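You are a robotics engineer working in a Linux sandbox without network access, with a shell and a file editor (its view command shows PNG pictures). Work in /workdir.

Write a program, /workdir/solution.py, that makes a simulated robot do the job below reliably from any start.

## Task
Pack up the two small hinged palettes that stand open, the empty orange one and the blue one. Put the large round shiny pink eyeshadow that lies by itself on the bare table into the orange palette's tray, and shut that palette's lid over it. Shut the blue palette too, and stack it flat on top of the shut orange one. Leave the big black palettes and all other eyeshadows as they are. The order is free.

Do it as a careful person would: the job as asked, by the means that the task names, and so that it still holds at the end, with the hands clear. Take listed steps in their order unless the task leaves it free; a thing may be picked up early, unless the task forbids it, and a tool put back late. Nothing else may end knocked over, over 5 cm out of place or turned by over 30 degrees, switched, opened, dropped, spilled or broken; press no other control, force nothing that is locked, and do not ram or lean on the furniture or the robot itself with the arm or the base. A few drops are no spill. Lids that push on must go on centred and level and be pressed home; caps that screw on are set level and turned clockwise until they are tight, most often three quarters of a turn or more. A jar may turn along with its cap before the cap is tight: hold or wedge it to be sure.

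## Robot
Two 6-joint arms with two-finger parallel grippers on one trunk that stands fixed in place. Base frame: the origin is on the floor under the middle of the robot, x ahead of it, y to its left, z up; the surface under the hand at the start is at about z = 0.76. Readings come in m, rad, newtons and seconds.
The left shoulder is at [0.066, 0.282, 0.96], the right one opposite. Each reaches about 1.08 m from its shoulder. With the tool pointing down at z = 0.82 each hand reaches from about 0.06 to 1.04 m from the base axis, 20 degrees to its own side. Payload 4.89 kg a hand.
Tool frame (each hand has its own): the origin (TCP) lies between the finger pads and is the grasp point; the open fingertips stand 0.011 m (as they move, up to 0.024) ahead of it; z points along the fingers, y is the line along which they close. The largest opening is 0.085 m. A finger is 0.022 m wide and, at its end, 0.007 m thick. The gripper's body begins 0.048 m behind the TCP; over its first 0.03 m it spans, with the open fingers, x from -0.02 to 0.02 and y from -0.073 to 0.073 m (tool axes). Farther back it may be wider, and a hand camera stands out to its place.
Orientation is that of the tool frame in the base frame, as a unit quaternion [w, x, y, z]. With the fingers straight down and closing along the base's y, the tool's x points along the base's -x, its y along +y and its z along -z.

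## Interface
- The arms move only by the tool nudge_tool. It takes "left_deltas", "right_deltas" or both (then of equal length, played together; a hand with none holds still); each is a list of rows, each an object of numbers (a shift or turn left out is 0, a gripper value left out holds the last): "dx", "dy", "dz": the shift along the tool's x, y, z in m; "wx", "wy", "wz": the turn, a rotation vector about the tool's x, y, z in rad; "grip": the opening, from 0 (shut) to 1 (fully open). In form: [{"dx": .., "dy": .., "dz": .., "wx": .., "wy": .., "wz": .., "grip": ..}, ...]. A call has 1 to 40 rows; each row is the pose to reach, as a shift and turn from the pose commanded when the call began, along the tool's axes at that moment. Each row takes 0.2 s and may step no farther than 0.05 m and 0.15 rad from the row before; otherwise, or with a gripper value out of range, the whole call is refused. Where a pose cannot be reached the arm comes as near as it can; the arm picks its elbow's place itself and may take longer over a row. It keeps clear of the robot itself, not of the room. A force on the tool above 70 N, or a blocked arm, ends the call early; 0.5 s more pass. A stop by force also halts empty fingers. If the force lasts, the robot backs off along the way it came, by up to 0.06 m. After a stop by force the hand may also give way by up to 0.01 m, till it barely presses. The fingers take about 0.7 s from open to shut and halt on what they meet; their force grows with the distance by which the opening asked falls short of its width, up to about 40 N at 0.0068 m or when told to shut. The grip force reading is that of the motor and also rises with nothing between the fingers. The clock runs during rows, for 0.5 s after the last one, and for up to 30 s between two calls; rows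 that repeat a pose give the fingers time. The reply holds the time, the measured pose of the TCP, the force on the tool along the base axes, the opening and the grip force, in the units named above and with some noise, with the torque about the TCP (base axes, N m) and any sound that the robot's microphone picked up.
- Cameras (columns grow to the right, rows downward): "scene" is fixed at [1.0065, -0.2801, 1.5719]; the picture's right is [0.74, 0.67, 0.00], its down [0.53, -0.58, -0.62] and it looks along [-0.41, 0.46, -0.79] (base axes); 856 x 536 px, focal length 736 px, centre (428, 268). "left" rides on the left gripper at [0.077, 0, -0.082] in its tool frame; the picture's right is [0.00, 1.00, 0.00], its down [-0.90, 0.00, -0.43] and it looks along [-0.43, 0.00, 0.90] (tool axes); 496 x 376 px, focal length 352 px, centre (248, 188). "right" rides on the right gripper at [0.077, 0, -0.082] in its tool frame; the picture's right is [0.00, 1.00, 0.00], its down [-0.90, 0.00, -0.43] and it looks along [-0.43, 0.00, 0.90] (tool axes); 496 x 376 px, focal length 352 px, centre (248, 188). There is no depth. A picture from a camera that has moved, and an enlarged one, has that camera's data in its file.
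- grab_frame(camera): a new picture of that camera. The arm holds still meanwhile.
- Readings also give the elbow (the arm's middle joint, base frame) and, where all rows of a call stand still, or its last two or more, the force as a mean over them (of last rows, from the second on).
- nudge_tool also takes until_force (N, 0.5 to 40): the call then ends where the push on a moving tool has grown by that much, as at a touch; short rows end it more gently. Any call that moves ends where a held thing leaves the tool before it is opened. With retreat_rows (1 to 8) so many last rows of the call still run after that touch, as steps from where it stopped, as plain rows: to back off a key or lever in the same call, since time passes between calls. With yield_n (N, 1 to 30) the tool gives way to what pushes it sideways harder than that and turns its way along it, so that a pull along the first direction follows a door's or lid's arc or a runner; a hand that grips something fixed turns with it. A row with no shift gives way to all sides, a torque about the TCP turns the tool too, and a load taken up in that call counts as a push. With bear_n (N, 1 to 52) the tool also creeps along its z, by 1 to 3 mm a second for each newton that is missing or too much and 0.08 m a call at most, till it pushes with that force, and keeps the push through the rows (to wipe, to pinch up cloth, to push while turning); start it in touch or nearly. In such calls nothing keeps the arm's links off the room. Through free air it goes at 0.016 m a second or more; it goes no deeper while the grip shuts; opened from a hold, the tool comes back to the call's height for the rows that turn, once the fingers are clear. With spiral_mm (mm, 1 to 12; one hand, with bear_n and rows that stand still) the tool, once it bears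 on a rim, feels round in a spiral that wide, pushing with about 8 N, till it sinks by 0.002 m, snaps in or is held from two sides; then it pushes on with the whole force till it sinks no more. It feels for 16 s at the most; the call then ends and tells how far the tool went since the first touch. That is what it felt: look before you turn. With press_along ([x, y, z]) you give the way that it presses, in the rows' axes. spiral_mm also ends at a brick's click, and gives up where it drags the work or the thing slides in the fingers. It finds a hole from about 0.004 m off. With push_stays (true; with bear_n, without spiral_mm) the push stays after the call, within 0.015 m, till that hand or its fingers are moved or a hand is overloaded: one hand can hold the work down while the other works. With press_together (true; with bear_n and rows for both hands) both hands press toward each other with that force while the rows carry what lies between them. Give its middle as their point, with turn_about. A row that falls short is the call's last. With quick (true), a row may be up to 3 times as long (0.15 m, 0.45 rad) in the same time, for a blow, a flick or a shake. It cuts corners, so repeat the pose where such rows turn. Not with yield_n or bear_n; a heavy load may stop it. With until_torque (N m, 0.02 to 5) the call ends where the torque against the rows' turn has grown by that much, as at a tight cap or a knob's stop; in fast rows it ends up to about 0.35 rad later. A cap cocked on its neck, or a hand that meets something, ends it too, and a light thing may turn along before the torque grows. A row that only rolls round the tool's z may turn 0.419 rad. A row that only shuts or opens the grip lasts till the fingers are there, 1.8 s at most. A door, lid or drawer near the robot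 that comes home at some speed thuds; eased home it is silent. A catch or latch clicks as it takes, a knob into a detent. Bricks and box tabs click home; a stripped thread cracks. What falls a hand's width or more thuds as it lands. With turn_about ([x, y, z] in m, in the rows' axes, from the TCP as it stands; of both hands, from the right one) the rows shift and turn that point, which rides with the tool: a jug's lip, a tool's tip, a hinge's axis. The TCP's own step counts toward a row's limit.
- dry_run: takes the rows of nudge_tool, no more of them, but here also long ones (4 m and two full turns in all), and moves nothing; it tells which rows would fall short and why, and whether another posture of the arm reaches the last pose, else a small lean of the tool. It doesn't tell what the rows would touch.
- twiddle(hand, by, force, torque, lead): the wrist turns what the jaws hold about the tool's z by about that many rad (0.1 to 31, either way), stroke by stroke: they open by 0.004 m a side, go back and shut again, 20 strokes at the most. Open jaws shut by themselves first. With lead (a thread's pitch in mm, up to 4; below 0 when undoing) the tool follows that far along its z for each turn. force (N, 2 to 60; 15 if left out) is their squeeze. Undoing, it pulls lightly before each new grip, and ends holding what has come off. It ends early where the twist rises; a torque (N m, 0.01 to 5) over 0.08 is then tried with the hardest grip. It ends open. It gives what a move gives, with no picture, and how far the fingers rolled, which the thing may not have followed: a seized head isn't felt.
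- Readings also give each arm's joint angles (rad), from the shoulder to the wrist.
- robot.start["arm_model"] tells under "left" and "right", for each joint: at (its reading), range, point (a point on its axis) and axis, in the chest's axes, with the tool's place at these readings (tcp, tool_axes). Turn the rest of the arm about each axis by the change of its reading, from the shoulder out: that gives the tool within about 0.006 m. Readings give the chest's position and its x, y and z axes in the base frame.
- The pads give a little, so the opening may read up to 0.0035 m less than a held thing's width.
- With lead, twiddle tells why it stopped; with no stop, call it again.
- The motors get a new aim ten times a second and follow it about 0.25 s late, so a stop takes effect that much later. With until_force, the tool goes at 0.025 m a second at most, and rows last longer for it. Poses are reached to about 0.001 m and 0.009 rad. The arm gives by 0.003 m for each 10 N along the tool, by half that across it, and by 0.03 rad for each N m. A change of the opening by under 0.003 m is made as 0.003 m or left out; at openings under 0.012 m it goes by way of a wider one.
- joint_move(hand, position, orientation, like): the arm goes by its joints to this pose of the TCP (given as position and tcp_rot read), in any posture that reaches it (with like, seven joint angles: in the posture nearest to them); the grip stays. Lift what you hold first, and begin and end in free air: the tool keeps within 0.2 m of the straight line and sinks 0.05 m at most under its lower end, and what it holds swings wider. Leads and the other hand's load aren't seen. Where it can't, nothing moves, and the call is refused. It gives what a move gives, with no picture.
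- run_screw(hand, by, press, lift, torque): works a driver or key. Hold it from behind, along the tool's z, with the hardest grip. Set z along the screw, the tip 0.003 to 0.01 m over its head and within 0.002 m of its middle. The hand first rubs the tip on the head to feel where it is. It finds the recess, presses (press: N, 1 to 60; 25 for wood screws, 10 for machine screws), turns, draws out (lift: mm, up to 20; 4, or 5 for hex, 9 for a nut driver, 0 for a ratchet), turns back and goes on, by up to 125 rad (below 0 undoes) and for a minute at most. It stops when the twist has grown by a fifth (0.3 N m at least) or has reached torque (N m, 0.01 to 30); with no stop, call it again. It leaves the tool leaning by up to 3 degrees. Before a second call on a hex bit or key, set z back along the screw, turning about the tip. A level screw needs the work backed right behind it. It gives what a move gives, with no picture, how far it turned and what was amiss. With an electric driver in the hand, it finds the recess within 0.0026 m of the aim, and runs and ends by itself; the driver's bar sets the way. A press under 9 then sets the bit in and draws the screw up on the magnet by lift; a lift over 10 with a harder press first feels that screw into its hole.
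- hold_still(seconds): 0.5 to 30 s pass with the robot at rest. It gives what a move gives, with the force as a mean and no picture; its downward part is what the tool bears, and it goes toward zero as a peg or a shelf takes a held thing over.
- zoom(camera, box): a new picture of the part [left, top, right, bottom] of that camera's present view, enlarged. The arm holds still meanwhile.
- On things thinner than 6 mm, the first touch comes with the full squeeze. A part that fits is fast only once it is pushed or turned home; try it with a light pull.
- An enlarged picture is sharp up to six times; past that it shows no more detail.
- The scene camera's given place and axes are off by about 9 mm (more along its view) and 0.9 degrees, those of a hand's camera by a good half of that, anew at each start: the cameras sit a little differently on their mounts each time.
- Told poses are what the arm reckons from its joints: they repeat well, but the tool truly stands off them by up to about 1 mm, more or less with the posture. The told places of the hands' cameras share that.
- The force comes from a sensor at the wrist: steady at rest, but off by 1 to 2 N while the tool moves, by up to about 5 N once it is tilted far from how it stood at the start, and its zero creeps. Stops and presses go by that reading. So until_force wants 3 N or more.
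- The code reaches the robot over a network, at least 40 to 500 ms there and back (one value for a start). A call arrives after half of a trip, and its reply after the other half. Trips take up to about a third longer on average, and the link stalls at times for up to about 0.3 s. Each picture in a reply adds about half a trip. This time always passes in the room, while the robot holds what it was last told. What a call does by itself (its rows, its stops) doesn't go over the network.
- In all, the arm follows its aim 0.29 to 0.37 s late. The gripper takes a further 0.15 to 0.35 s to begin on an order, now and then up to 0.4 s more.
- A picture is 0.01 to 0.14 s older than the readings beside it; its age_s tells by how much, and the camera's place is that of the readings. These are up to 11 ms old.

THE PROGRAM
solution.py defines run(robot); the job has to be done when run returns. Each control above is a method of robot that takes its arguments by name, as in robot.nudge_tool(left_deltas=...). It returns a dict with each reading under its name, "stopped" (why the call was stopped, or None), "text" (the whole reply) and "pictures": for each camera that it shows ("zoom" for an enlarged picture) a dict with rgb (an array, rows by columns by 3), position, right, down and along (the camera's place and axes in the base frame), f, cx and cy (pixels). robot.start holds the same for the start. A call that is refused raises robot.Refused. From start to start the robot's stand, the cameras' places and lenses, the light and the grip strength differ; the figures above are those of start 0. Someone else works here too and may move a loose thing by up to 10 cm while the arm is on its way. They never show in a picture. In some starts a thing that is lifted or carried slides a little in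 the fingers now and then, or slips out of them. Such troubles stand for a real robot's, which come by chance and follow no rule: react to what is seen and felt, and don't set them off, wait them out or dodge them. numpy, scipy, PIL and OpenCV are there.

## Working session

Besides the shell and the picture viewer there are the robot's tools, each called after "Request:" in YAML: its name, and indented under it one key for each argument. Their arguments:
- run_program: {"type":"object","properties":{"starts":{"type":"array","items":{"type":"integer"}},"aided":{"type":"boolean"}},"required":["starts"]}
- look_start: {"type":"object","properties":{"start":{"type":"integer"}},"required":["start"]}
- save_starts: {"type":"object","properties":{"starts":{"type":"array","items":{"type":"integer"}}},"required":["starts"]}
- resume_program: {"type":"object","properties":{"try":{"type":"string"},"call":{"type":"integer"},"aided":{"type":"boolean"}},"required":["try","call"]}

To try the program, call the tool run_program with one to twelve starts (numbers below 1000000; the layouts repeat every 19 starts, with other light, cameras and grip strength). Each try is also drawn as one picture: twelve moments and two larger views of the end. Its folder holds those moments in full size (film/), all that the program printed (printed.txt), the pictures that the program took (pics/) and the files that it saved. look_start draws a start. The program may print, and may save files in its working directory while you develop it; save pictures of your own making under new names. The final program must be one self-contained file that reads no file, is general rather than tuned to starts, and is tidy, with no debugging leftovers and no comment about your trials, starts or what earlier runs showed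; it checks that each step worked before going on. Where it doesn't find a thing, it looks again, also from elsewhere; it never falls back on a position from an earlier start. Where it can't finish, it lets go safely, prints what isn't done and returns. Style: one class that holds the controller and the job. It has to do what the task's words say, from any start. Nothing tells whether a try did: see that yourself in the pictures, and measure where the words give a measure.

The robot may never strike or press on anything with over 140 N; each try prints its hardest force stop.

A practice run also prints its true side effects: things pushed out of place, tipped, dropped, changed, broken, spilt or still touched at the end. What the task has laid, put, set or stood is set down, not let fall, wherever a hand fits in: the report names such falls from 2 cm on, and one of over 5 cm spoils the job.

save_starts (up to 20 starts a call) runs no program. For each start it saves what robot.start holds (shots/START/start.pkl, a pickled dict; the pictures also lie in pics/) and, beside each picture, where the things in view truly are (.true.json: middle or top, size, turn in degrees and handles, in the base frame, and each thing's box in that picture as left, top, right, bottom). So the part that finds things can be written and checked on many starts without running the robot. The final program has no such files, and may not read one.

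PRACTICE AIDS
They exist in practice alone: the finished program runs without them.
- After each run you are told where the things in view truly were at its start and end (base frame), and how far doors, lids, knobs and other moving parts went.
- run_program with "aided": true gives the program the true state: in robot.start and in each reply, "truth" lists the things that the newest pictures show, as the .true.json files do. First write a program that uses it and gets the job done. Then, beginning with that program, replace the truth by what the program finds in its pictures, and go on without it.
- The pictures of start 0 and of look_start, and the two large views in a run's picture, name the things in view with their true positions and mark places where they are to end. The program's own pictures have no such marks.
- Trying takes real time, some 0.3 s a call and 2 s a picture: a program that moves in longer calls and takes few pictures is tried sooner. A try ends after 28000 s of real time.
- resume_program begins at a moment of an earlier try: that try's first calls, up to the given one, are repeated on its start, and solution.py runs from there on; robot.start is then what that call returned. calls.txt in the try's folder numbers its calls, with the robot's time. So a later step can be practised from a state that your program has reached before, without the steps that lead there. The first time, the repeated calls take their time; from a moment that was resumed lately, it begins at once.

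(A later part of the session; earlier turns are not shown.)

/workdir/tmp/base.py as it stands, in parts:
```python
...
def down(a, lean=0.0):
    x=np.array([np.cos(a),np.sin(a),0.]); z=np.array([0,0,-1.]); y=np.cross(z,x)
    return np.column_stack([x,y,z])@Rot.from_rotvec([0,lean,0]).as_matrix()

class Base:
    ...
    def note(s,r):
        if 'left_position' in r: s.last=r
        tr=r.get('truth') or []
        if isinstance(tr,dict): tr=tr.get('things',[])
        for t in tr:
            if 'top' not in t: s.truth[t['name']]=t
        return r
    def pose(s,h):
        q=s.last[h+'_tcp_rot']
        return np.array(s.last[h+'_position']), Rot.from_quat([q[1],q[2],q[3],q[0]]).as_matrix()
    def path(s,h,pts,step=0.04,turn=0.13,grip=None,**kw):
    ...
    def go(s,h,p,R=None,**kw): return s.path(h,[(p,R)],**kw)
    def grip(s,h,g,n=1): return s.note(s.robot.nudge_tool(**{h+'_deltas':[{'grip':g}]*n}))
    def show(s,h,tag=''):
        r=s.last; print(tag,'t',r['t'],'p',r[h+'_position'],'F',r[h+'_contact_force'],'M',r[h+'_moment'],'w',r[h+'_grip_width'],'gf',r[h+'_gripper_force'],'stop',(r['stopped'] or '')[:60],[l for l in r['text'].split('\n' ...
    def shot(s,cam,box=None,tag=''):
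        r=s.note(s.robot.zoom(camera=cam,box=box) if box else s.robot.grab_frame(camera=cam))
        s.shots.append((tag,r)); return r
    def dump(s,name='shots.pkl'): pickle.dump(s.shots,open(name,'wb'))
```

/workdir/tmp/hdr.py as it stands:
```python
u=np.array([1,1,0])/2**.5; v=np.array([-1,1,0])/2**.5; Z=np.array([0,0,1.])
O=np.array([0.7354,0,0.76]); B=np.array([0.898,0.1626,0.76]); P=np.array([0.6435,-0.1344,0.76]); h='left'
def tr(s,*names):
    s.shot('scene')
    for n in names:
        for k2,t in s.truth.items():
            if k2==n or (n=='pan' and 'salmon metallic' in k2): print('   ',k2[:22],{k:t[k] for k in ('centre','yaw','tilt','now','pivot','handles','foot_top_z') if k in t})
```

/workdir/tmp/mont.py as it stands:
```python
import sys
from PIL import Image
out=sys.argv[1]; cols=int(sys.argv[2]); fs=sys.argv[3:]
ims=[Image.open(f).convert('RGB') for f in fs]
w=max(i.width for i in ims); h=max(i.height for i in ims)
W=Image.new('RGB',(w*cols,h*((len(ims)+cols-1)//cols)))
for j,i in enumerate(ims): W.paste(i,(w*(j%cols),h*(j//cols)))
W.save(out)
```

```bash
cd /workdir/runs/006_start0; cut -c1-170 printed.txt | grep -v "palette {" | head -36; tail -12 calls.txt | tr '\n' ';'; cd pics;  python3 ../../../tmp/mont.py ../../../tmp/m.png 3 $(ls *_left.png | tail -n 3);  python3 ../../../tmp/mont.py ../../../tmp/m2.png 2 $(ls *_zoom.png | tail -n 2)
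```

```text
behind t 82.0 p [0.8171, 0.0812, 0.8707] F [-1.0, 0.2, 1.0] M [-0.04, -0.14, 0.01] w 0.0 gf 31.9 stop  []
th 80 t 84.9 p [0.7745, 0.0395, 0.8827] F [-0.3, 0.4, -0.5] M [-0.06, -0.03, 0.01] w 0.0 gf 32.4 stop  []
    nine-pan palette lid {'centre': [0.771, 0.036, 0.826], 'now': 76.4, 'pivot': [0.777, 0.042, 0.767], 'handles': [[0.762, 0.027, 0.879]]}
    nine-pan palette spine {'centre': [0.777, 0.041, 0.766], 'now': 51.8, 'pivot': [0.773, 0.038, 0.763]}
th 60 t 87.4 p [0.7538, 0.0177, 0.8731] F [0.1, 0.5, 0.1] M [-0.06, 0.04, 0.01] w 0.0 gf 32.4 stop  ['heard: click']
    nine-pan palette lid {'centre': [0.735, 0.0, 0.773], 'now': -0.0, 'pivot': [0.777, 0.042, 0.767], 'handles': [[0.697, -0.038, 0.773]]}
    nine-pan palette spine {'centre': [0.774, 0.039, 0.768], 'now': 90.0, 'pivot': [0.773, 0.038, 0.763]}
th 40 t 89.7 p [0.7364, 0.0007, 0.854] F [0.2, 0.0, 0.3] M [0.0, 0.04, 0.01] w 0.0 gf 32.5 stop  []
    nine-pan palette lid {'centre': [0.735, 0.0, 0.773], 'now': -0.0, 'pivot': [0.777, 0.042, 0.767], 'handles': [[0.697, -0.038, 0.773]]}
    nine-pan palette spine {'centre': [0.774, 0.039, 0.768], 'now': 90.0, 'pivot': [0.773, 0.038, 0.763]}
th 20 t 92.0 p [0.7239, -0.0111, 0.8273] F [0.3, 0.3, 0.3] M [-0.07, 0.04, 0.0] w 0.0 gf 32.7 stop  []
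    nine-pan palette lid {'centre': [0.735, 0.0, 0.773], 'now': -0.0, 'pivot': [0.777, 0.042, 0.767], 'handles': [[0.697, -0.038, 0.773]]}
    nine-pan palette spine {'centre': [0.774, 0.039, 0.768], 'now': 90.0, 'pivot': [0.773, 0.038, 0.763]}
th 8 t 93.9 p [0.7202, -0.0146, 0.809] F [-0.3, 0.1, 0.5] M [0.0, -0.03, 0.02] w 0.0 gf 32.4 stop  []
    nine-pan palette lid {'centre': [0.735, 0.0, 0.773], 'now': -0.0, 'pivot': [0.777, 0.042, 0.767], 'handles': [[0.697, -0.038, 0.773]]}
    nine-pan palette spine {'centre': [0.774, 0.039, 0.768], 'now': 90.0, 'pivot': [0.773, 0.038, 0.763]}
press t 97.3 p [0.7217, -0.0147, 0.7976] F [-0.4, -0.4, 2.0] M [0.07, -0.07, 0.01] w 0.0 gf 30.0 stop stopped in row 10 (left hand): the force on the tool changed []
.0], [0.0, 1.0, 0.0], [0.0, 0.0, 1.0]]
stopped in row 10 (left hand): the force on the tool changed by as much as was asked; the commanded pose now lies on the row's line, as far along as the tool got
    nine-pan palette lid {'centre': [0.735, 0.0, 0.773], 'now': -0.0, 'pivot': [0.778, 0.042, 0.767], 'handles': [[0.697, -0.038, 0.773]]}
    nine-pan palette spine {'centre': [0.775, 0.039, 0.768], 'now': 90.0, 'pivot': [0.774, 0.038, 0.763]}
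    nine-pan palette lid {'centre': [0.735, 0.0, 0.773], 'now': -0.0, 'pivot': [0.778, 0.042, 0.767], 'handles': [[0.697, -0.038, 0.773]]}
    nine-pan palette spine {'centre': [0.774, 0.039, 0.768], 'now': 90.0, 'pivot': [0.774, 0.038, 0.763]}
behind t 104.4 p [0.9558, 0.2219, 0.8434] F [-0.7, 0.5, 1.5] M [-0.08, -0.11, 0.01] w 0.0 gf 31.8 stop  []
th 80 t 107.4 p [0.9296, 0.193, 0.8534] F [-0.8, 0.0, 0.1] M [-0.01, -0.1, -0.01] w 0.0 gf 32.4 stop  []
    ocean palette lid {'centre': [0.923, 0.187, 0.81], 'now': 79.3, 'pivot': [0.926, 0.191, 0.77], 'handles': [[0.917, 0.182, 0.85]]}
th 60 t 109.7 p [0.9146, 0.1794, 0.8479] F [-0.3, 0.8, 0.7] M [-0.11, -0.02, 0.01] w 0.0 gf 32.1 stop  []
    ocean palette lid {'centre': [0.913, 0.178, 0.806], 'now': 58.6, 'pivot': [0.926, 0.191, 0.77], 'handles': [[0.898, 0.163, 0.84]]}
th 40 t 112.0 p [0.9032, 0.1672, 0.8343] F [0.1, 0.1, 0.3] M [-0.02, 0.01, 0.0] w 0.0 gf 31.7 stop  []
    ocean palette lid {'centre': [0.898, 0.163, 0.773], 'now': -0.0, 'pivot': [0.926, 0.191, 0.77], 'handles': [[0.87, 0.134, 0.773]]}
th 20 t 114.3 p [0.8953, 0.1593, 0.8165] F [-0.3, 0.8, 0.4] M [-0.11, -0.02, 0.01] w 0.0 gf 32.3 stop  []
    ocean palette lid {'centre': [0.898, 0.163, 0.773], 'now': -0.0, 'pivot': [0.926, 0.191, 0.77], 'handles': [[0.87, 0.134, 0.773]]}
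th 8 t 116.2 p [0.8923, 0.1569, 0.8051] F [-0.2, -0.4, -0.1] M [0.05, -0.01, 0.01] w 0.0 gf 31.9 stop  []
    ocean palette lid {'centre': [0.898, 0.163, 0.773], 'now': -0.0, 'pivot': [0.926, 0.191, 0.77], 'handles': [[0.87, 0.134, 0.773]]}
press t 119.2 p [0.8921, 0.1571, 0.7983] F [-0.2, -0.3, 2.0] M [0.04, -0.04, 0.0] w 0.0 gf 29.9 stop stopped in row 7 (left hand): the force on the tool changed  []
0.0], [0.0, 1.0, 0.0], [0.0, 0.0, 1.0]]
82 116.2 s nudge_tool;83 116.4 s grab_frame;84 116.8 s zoom;85 119.2 s nudge_tool;86 119.4 s grab_frame;87 121.2 s nudge_tool;88 121.5 s grab_frame;89 121.9 s grab_frame;90 125.5 s nudge_tool;91 125.8 s grab_frame;92 126.1 s zoom;93 126.5 s zoom;
```

View /workdir/tmp/m.png

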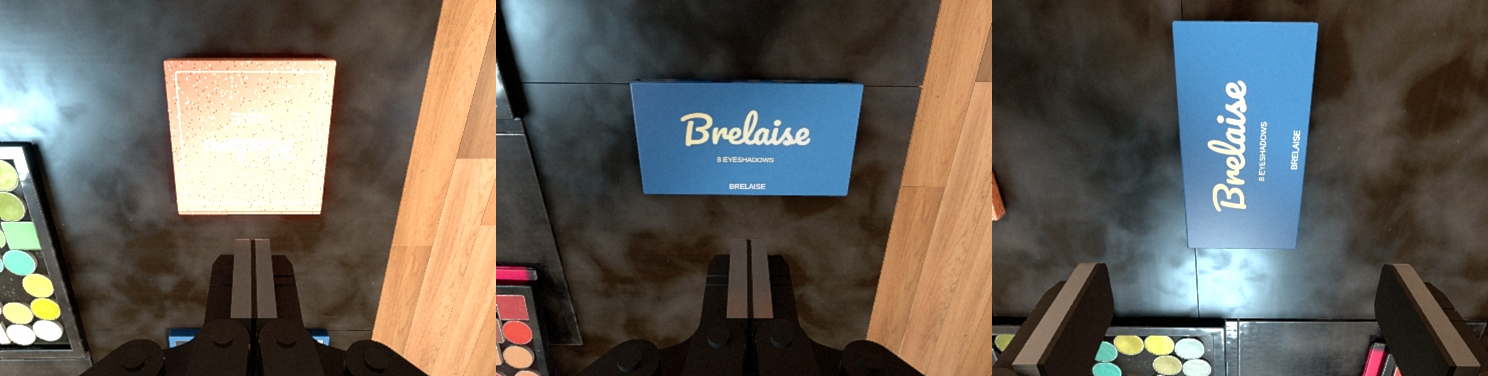

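View /workdir/tmp/m2.png

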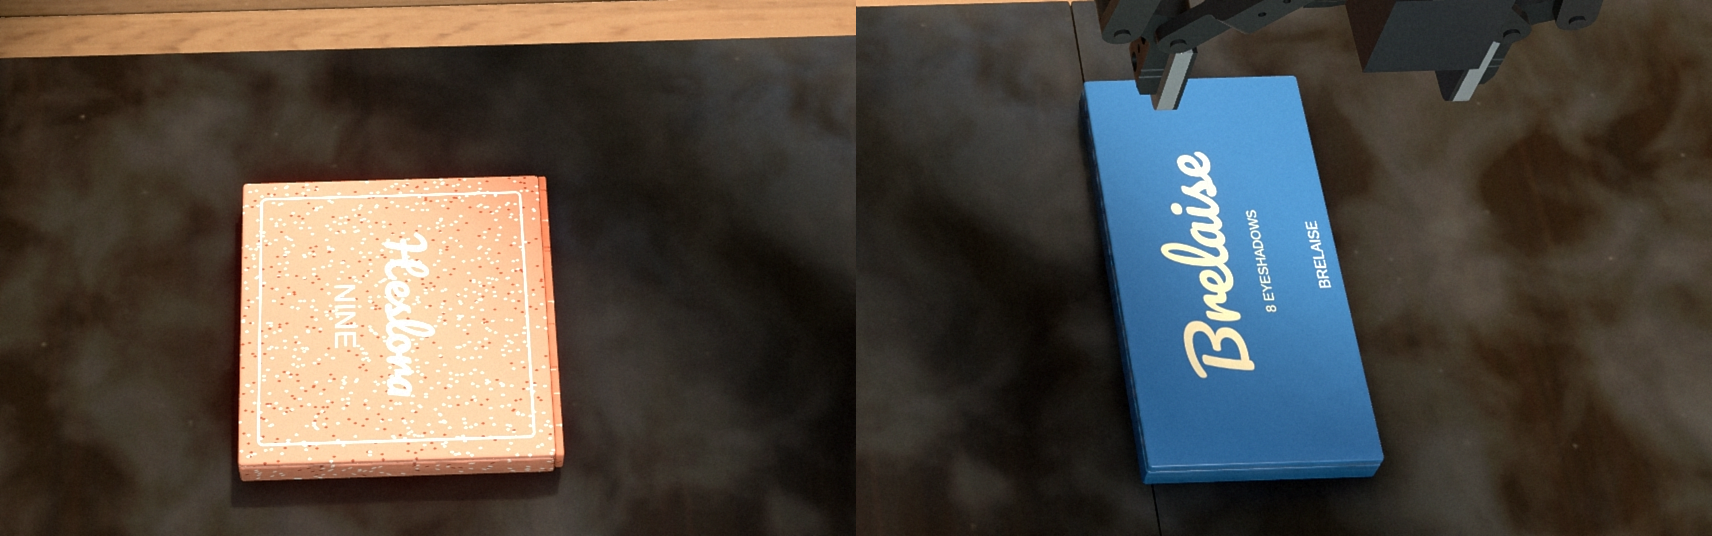

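```bash
cd /workdir; cat > tmp/e5.py <<'EOF'
def run(robot):
    s=Base(robot); s.note(robot.hold_still(seconds=0.5))
    R=down(np.radians(135)); names=('ocean palette','ocean palette lid','nine-pan palette')
    s.go(h,B+0.045*Z,R); s.go(h,B+0.04*Z,R); s.show(h,'above'); s.shot(h)
    s.go(h,B+0.018*Z,R,step=0.003,until_force=4); s.show(h,'down'); s.shot(h)
    s.grip(h,0.8); s.show(h,'grip')
    s.go(h,B+0.04*Z,R,step=0.005); s.show(h,'lift'); s.shot(h); tr(s,*names)
    s.go(h,O+0.04*Z,R,step=0.015); s.show(h,'over'); s.shot(h); tr(s,*names)
    s.go(h,O+0.02*Z,R,step=0.002,until_force=4); s.show(h,'set'); tr(s,*names)
    s.grip(h,1.0); s.show(h,'open')
    s.go(h,O+0.07*Z,R,step=0.01); s.go(h,O+0.17*Z,R); s.shot(h); tr(s,*names)
    s.go(h,O+0.17*Z,down(np.radians(225))); s.shot(h)
EOF
cat tmp/base.py tmp/hdr.py tmp/e5.py > solution.py
```

```text
(no output)
```

Request:
resume_program:
  try: "runs/006_start0"
  call: 91
  aided: true

```text
start 0: the program ran to its end; ended at 155 s after 22 calls; force stops 0; side effects: none; picture: runs/007_start0/film.png
truly, at the start (base frame, m): round salmon metallic eyeshadow middle [0.643, -0.134, 0.762], turned -135.0 degrees; nine-pan palette top [0.735, 0.0, 0.764], turned -45.0 degrees; nine-pan palette lid middle [0.78, 0.045, 0.827], turned to 88.0 degrees (shut 0.0, open 180.0); ocean palette lid middle [0.933, 0.197, 0.809], turned to 100.1 degrees (shut 0.0, open 150.0); ocean palette middle [0.898, 0.163, 0.765], turned -135.0 degrees; nine-pan palette middle [0.735, 0.0, 0.765], turned -135.0 degrees; release button of the pan lifter middle [0.718, -0.293, 0.88], slid to -0.0 (shut 0.0, open 0.01); magnetic pan lifter middle [0.718, -0.293, 0.822], turned -135.0 degrees; lifter stand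 middle [0.718, -0.293, 0.782], turned -135.0 degrees; swatch tile middle [0.675, -0.364, 0.763], turned -135.0 degrees; shader brush middle [0.618, -0.408, 0.784], turned -45.0 degrees; blending brush middle [0.6, -0.426, 0.784], turned -45.0 degrees; brush rest middle [0.608, -0.417, 0.773], turned -135.0 degrees; round olive shimmer eyeshadow middle [0.885, -0.111, 0.766], turned -135.0 degrees; alcohol mister middle [0.841, -0.467, 0.817], turned -135.0 degrees; round khaki glitter eyeshadow middle [0.903, -0.13, 0.766], turned -135.0 degrees
truly, at the end (base frame, m): nine-pan palette top [0.735, 0.0, 0.764], turned -45.0 degrees; nine-pan palette lid middle [0.735, 0.0, 0.773], turned to -0.0 degrees (shut 0.0, open 180.0); ocean palette lid middle [0.735, 0.0, 0.787], turned to -0.0 degrees (shut 0.0, open 150.0); ocean palette middle [0.735, 0.0, 0.779], turned -135.0 degrees; nine-pan palette middle [0.735, 0.0, 0.765], turned -135.0 degrees; nine-pan palette spine middle [0.775, 0.039, 0.768], turned to 90.0 degrees (shut 0.0, open 90.0); round olive shimmer eyeshadow middle [0.885, -0.111, 0.766], turned -135.0 degrees; round olive satin eyeshadow middle [0.906, -0.094, 0.766], turned -135.0 degrees; square fern green matte eyeshadow middle [0.922, -0.073, 0.766], turned -135.0 degrees; round jade satin eyeshadow middle [0.947, -0.061, 0.766], turned -135.0 degrees; round leaf green satin eyeshadow middle [0.941, -0.092, 0.766], turned -135.0 degrees; round mustard satin eyeshadow middle [0.958, -0.036, 0.766], turned -135.0 degrees; round chartreuse shimmer eyeshadow middle [0.977, -0.018, 0.766], turned -135.0 degrees; round jade satin eyeshadow middle [0.966, -0.08, 0.766], turned -135.0 degrees; round dusty butter satin eyeshadow middle [0.999, -0.033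, 0.766], turned -135.0 degrees; round sand satin eyeshadow middle [1.013, -0.056, 0.766], turned -135.0 degrees
truly, parts that move: nine-pan palette lid turns from 0 (shut) to 180 (open) degrees: 88 at the start, -0 to 88.5 on the way, -0 at the end; ocean palette lid turns from 0 (shut) to 150 (open) degrees: 100.1 at the start, -0 to 100.1 on the way, -0 at the end; release button of the pan lifter slides from 0 (shut) to 10 (open) mm: -0 at the start, -0 to -0 on the way, -0 at the end; nine-pan palette spine turns from 0 (shut) to 90 (open) degrees: 45.8 at the start, 45.8 to 90 on the way, 90 at the end; crocodile grain palette lid turns from 0 (shut) to 180 (open) degrees: 180 at the start, 180 to 180 on the way, 180 at the end; glass of the table mirror turns from 0 (shut) to 60 (open) degrees: -0 at the start, -0 to -0 on the way, -0 at the end
above t 129.8 p [0.8989, 0.163, 0.8003] F [-0.4, -0.2, -0.3] M [0.02, -0.04, 0.02] w 0.0852 gf 0.1 stop  []
down t 132.7 p [0.8981, 0.1624, 0.7774] F [-0.1, -0.6, 0.6] M [0.09, -0.01, 0.02] w 0.0852 gf 0.0 stop  []
grip t 134.8 p [0.8981, 0.1624, 0.7779] F [-1.0, -0.8, 2.9] M [0.17, 0.18, 0.07] w 0.08 gf 40.0 stop  []
lift t 136.7 p [0.8979, 0.1626, 0.7998] F [0.1, 0.1, -1.6] M [-0.03, 0.02, -0.03] w 0.08 gf 39.8 stop  []
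    ocean palette {'centre': [0.898, 0.163, 0.787], 'yaw': -135.0, 'tilt': 0, 'foot_top_z': [0.782, 0.792]}
    ocean palette lid {'centre': [0.898, 0.163, 0.795], 'now': 0.0, 'pivot': [0.926, 0.191, 0.792], 'handles': [[0.869, 0.135, 0.795]]}
    nine-pan palette {'centre': [0.735, 0.0, 0.765], 'yaw': -135.0, 'tilt': 0, 'foot_top_z': [0.76, 0.771]}
over t 141.6 p [0.7346, 0.0, 0.8012] F [-0.6, -0.1, -1.1] M [0.03, -0.05, -0.01] w 0.08 gf 39.8 stop  []
    ocean palette {'centre': [0.735, 0.0, 0.789], 'yaw': -135.0, 'tilt': 0, 'foot_top_z': [0.783, 0.794]}
    ocean palette lid {'centre': [0.735, 0.0, 0.796], 'now': 0.0, 'pivot': [0.763, 0.028, 0.794], 'handles': [[0.706, -0.028, 0.796]]}
    nine-pan palette {'centre': [0.735, 0.0, 0.765], 'yaw': -135.0, 'tilt': 0, 'foot_top_z': [0.76, 0.771]}
set t 144.7 p [0.735, -0.0001, 0.7923] F [-0.6, -0.1, 1.6] M [0.08, -0.11, 0.02] w 0.08 gf 39.5 stop stopped in row 8 (left hand): the force on the tool changed  []
    ocean palette {'centre': [0.735, 0.0, 0.779], 'yaw': -135.0, 'tilt': 0, 'foot_top_z': [0.774, 0.785]}
    ocean palette lid {'centre': [0.735, 0.0, 0.787], 'now': 0.0, 'pivot': [0.763, 0.028, 0.785], 'handles': [[0.707, -0.028, 0.787]]}
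    nine-pan palette {'centre': [0.735, 0.0, 0.765], 'yaw': -135.0, 'tilt': 0, 'foot_top_z': [0.76, 0.771]}
open t 146.6 p [0.735, -0.0001, 0.7923] F [-0.4, -0.1, 1.1] M [0.02, -0.07, 0.01] w 0.0852 gf 0.1 stop  []
    ocean palette {'centre': [0.735, 0.0, 0.779], 'yaw': -135.0, 'tilt': 0, 'foot_top_z': [0.774, 0.784]}
    ocean palette lid {'centre': [0.735, 0.0, 0.787], 'now': -0.0, 'pivot': [0.764, 0.028, 0.785], 'handles': [[0.707, -0.028, 0.787]]}
    nine-pan palette {'centre': [0.735, 0.0, 0.765], 'yaw': -135.0, 'tilt': 0, 'foot_top_z': [0.76, 0.771]}
```

```bash
cd /workdir/runs/007_start0/pics;  python3 ../../../tmp/mont.py ../../../tmp/m.png 3 $(ls *_left.png | tail -n 6)
```

```text
(no output)
```

View /workdir/tmp/m.png

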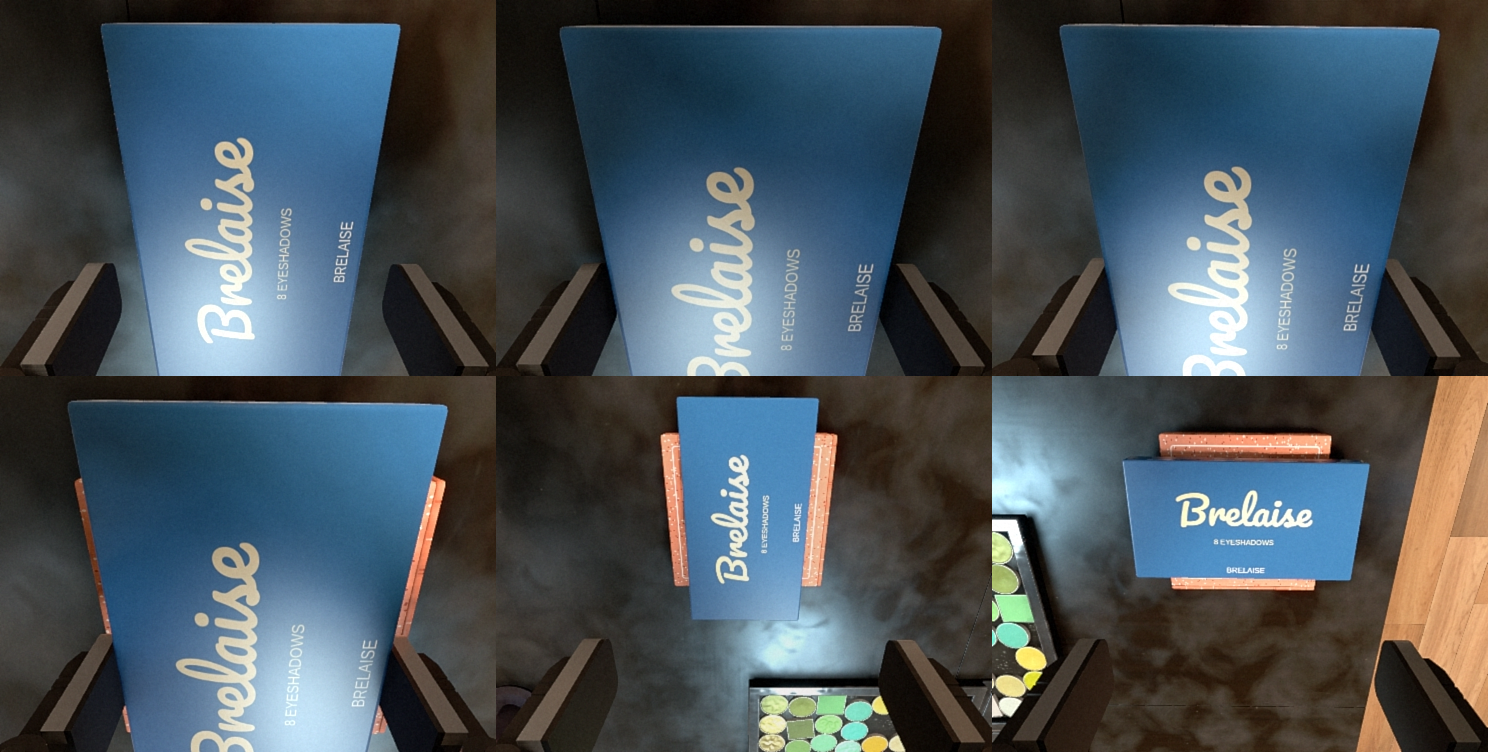

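```bash
cd /workdir; cat > tmp/e6.py <<'EOF'
Z=np.array([0,0,1.]); h='left'
PAN='round salmon metallic eyeshadow'; OR='nine-pan palette'; BL='ocean palette'
def run(robot):
    s=Base(robot); log=[]; prev={}
    def where(n):
        t=s.truth[n]; c=np.array(t['centre']); c[2]=0.76; a=np.radians(t['yaw']+180)
        return c,a,np.array([np.cos(a),np.sin(a),0])
    def look(tag,cam=h):
        r=s.note(robot.grab_frame(camera=cam)); p,R=s.pose(h)
        log.append(dict(tag=tag,cam=cam,pic=r['pictures'][cam],p=p,R=R,w=s.last['left_grip_width'],truth=json.loads(json.dumps({k:v for k,v in s.truth.items() if k==PAN or OR in k or BL in k})),t=s.last['t']))
        for n in (PAN,OR,BL):
            c=np.array(s.truth[n]['centre'])
            if n in prev and np.linalg.norm(c-prev[n])>0.004 and tag not in ('panheld','panover','blueheld','blueover','pandown','bluedown'): print('moved',n,tag,prev[n],c,s.truth[n]['yaw'],s.truth[n].get('tilt'))
            prev[n]=c
    def view(tag,c,a,height):
        R=down(a); x=R[:,0]
        s.go(h,c+height*Z+x*((height+0.07)*0.33-0.077),R); look(tag)
    def chk(tag):
        if s.last['stopped'] and 'as much as was asked' not in s.last['stopped']: print(tag,s.last['stopped'],s.last['left_grip_width'])
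    def tcp(H,u,r,th,t=0.003):
        th=np.radians(th); d=-np.cos(th)*u+np.sin(th)*Z; n=np.sin(th)*u+np.cos(th)*Z
        return H+r*d+t*n+0.011*u+0.0237*Z
    try:
        look('start','scene')
        s.go('right',[0.38,-0.45,1.15])
        s.go(h,[0.52,0.05,1.12],down(np.pi)); look('over'); look('clear','scene')
        for k in (0.5,1.5,1.0):
            O,a,u=where(OR); view('orange',O,a+k*np.pi,0.18)
        P,_,_=where(PAN); R=down(a+np.pi)
        view('pan',P,a+np.pi,0.17); s.grip(h,0.42)
        for i in range(3):
            P,_,_=where(PAN); s.go(h,P+0.06*Z,R); look('pannear')
            P,_,_=where(PAN); s.go(h,P+0.032*Z,R)
            s.go(h,P+0.015*Z,R,step=0.002,until_force=4); s.grip(h,0.24); look('pangrip')
            s.go(h,P+0.04*Z,R,step=0.005); chk('lift'); look('panheld')
            O,a,u=where(OR)
            if s.last['left_grip_width']>0.024:
                s.go(h,O-0.022*u+0.04*Z,R,step=0.015); chk('carry'); look('panover')
            if s.last['left_grip_width']>0.024: break
            print('pan lost',s.truth[PAN]); s.grip(h,0.42); s.go(h,s.pose(h)[0]+0.03*Z); look('panlost')
        s.go(h,O-0.022*u+0.02*Z,R,step=0.002,until_force=3); chk('set'); s.grip(h,0.42); look('pandown')
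        s.go(h,O-0.022*u+0.17*Z,R,grip=0.42); s.grip(h,1.0); view('filled',O,a+np.pi,0.18); view('filled',O,a+0.5*np.pi,0.18)
        for n,hu,r,th0 in ((OR,0.057,0.09,108),(BL,0.04,0.06,120)):
            C,a,u=where(n); R=down(a+np.pi)
            if n==BL:
                view('blue',C,a+0.5*np.pi,0.17); C,a,u=where(n); view('blue',C,a+np.pi,0.17); C,a,u=where(n)
            H=C+hu*u+0.01*Z; p=tcp(H,u,r,th0)
            s.go(h,[p[0],p[1],0.93 if n==OR else 0.89],R,grip=0.0); s.go(h,p,R)
            s.path(h,[(tcp(H,u,r,t),R) for t in np.arange(th0-4,30,-4)]); chk('lid')
            s.go(h,C+0.17*Z,R,grip=1.0)
            view('shut '+n,C,a+np.pi,0.17); view('shut '+n,C,a+0.5*np.pi,0.17)
        for i in range(3):
            B,a,u=where(BL); R=down(a+0.5*np.pi)
            s.go(h,B+0.09*Z,R); look('bluenear'); B,a,u=where(BL); R=down(a+0.5*np.pi)
            s.go(h,B+0.045*Z,R); look('bluenear'); B,a,u=where(BL); s.go(h,B+0.036*Z,R)
            s.go(h,B+0.018*Z,R,step=0.003,until_force=4); s.grip(h,0.8); look('bluegrip')
            s.go(h,B+0.039*Z,R,step=0.005); chk('blift'); look('blueheld'); O,a,u=where(OR)
            if s.last['left_grip_width']>0.075:
                s.go(h,O+0.039*Z,down(a+0.5*np.pi),step=0.015); chk('bcarry'); look('blueover')
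            if s.last['left_grip_width']>0.075: break
            print('blue lost',s.truth[BL]); s.grip(h,1.0); s.go(h,s.pose(h)[0]+0.1*Z); look('bluelost')
        s.go(h,O+0.02*Z,step=0.002,until_force=4); chk('bset'); s.grip(h,1.0); look('bluedown')
        s.go(h,O+0.07*Z,step=0.01); view('stack',O,a+0.5*np.pi,0.17); view('stack',O,a+np.pi,0.17); look('end','scene')
    finally:
        pickle.dump(log,open('log.pkl','wb'))
EOF
cat tmp/base.py tmp/e6.py > solution.py
```

```text
(no output)
```

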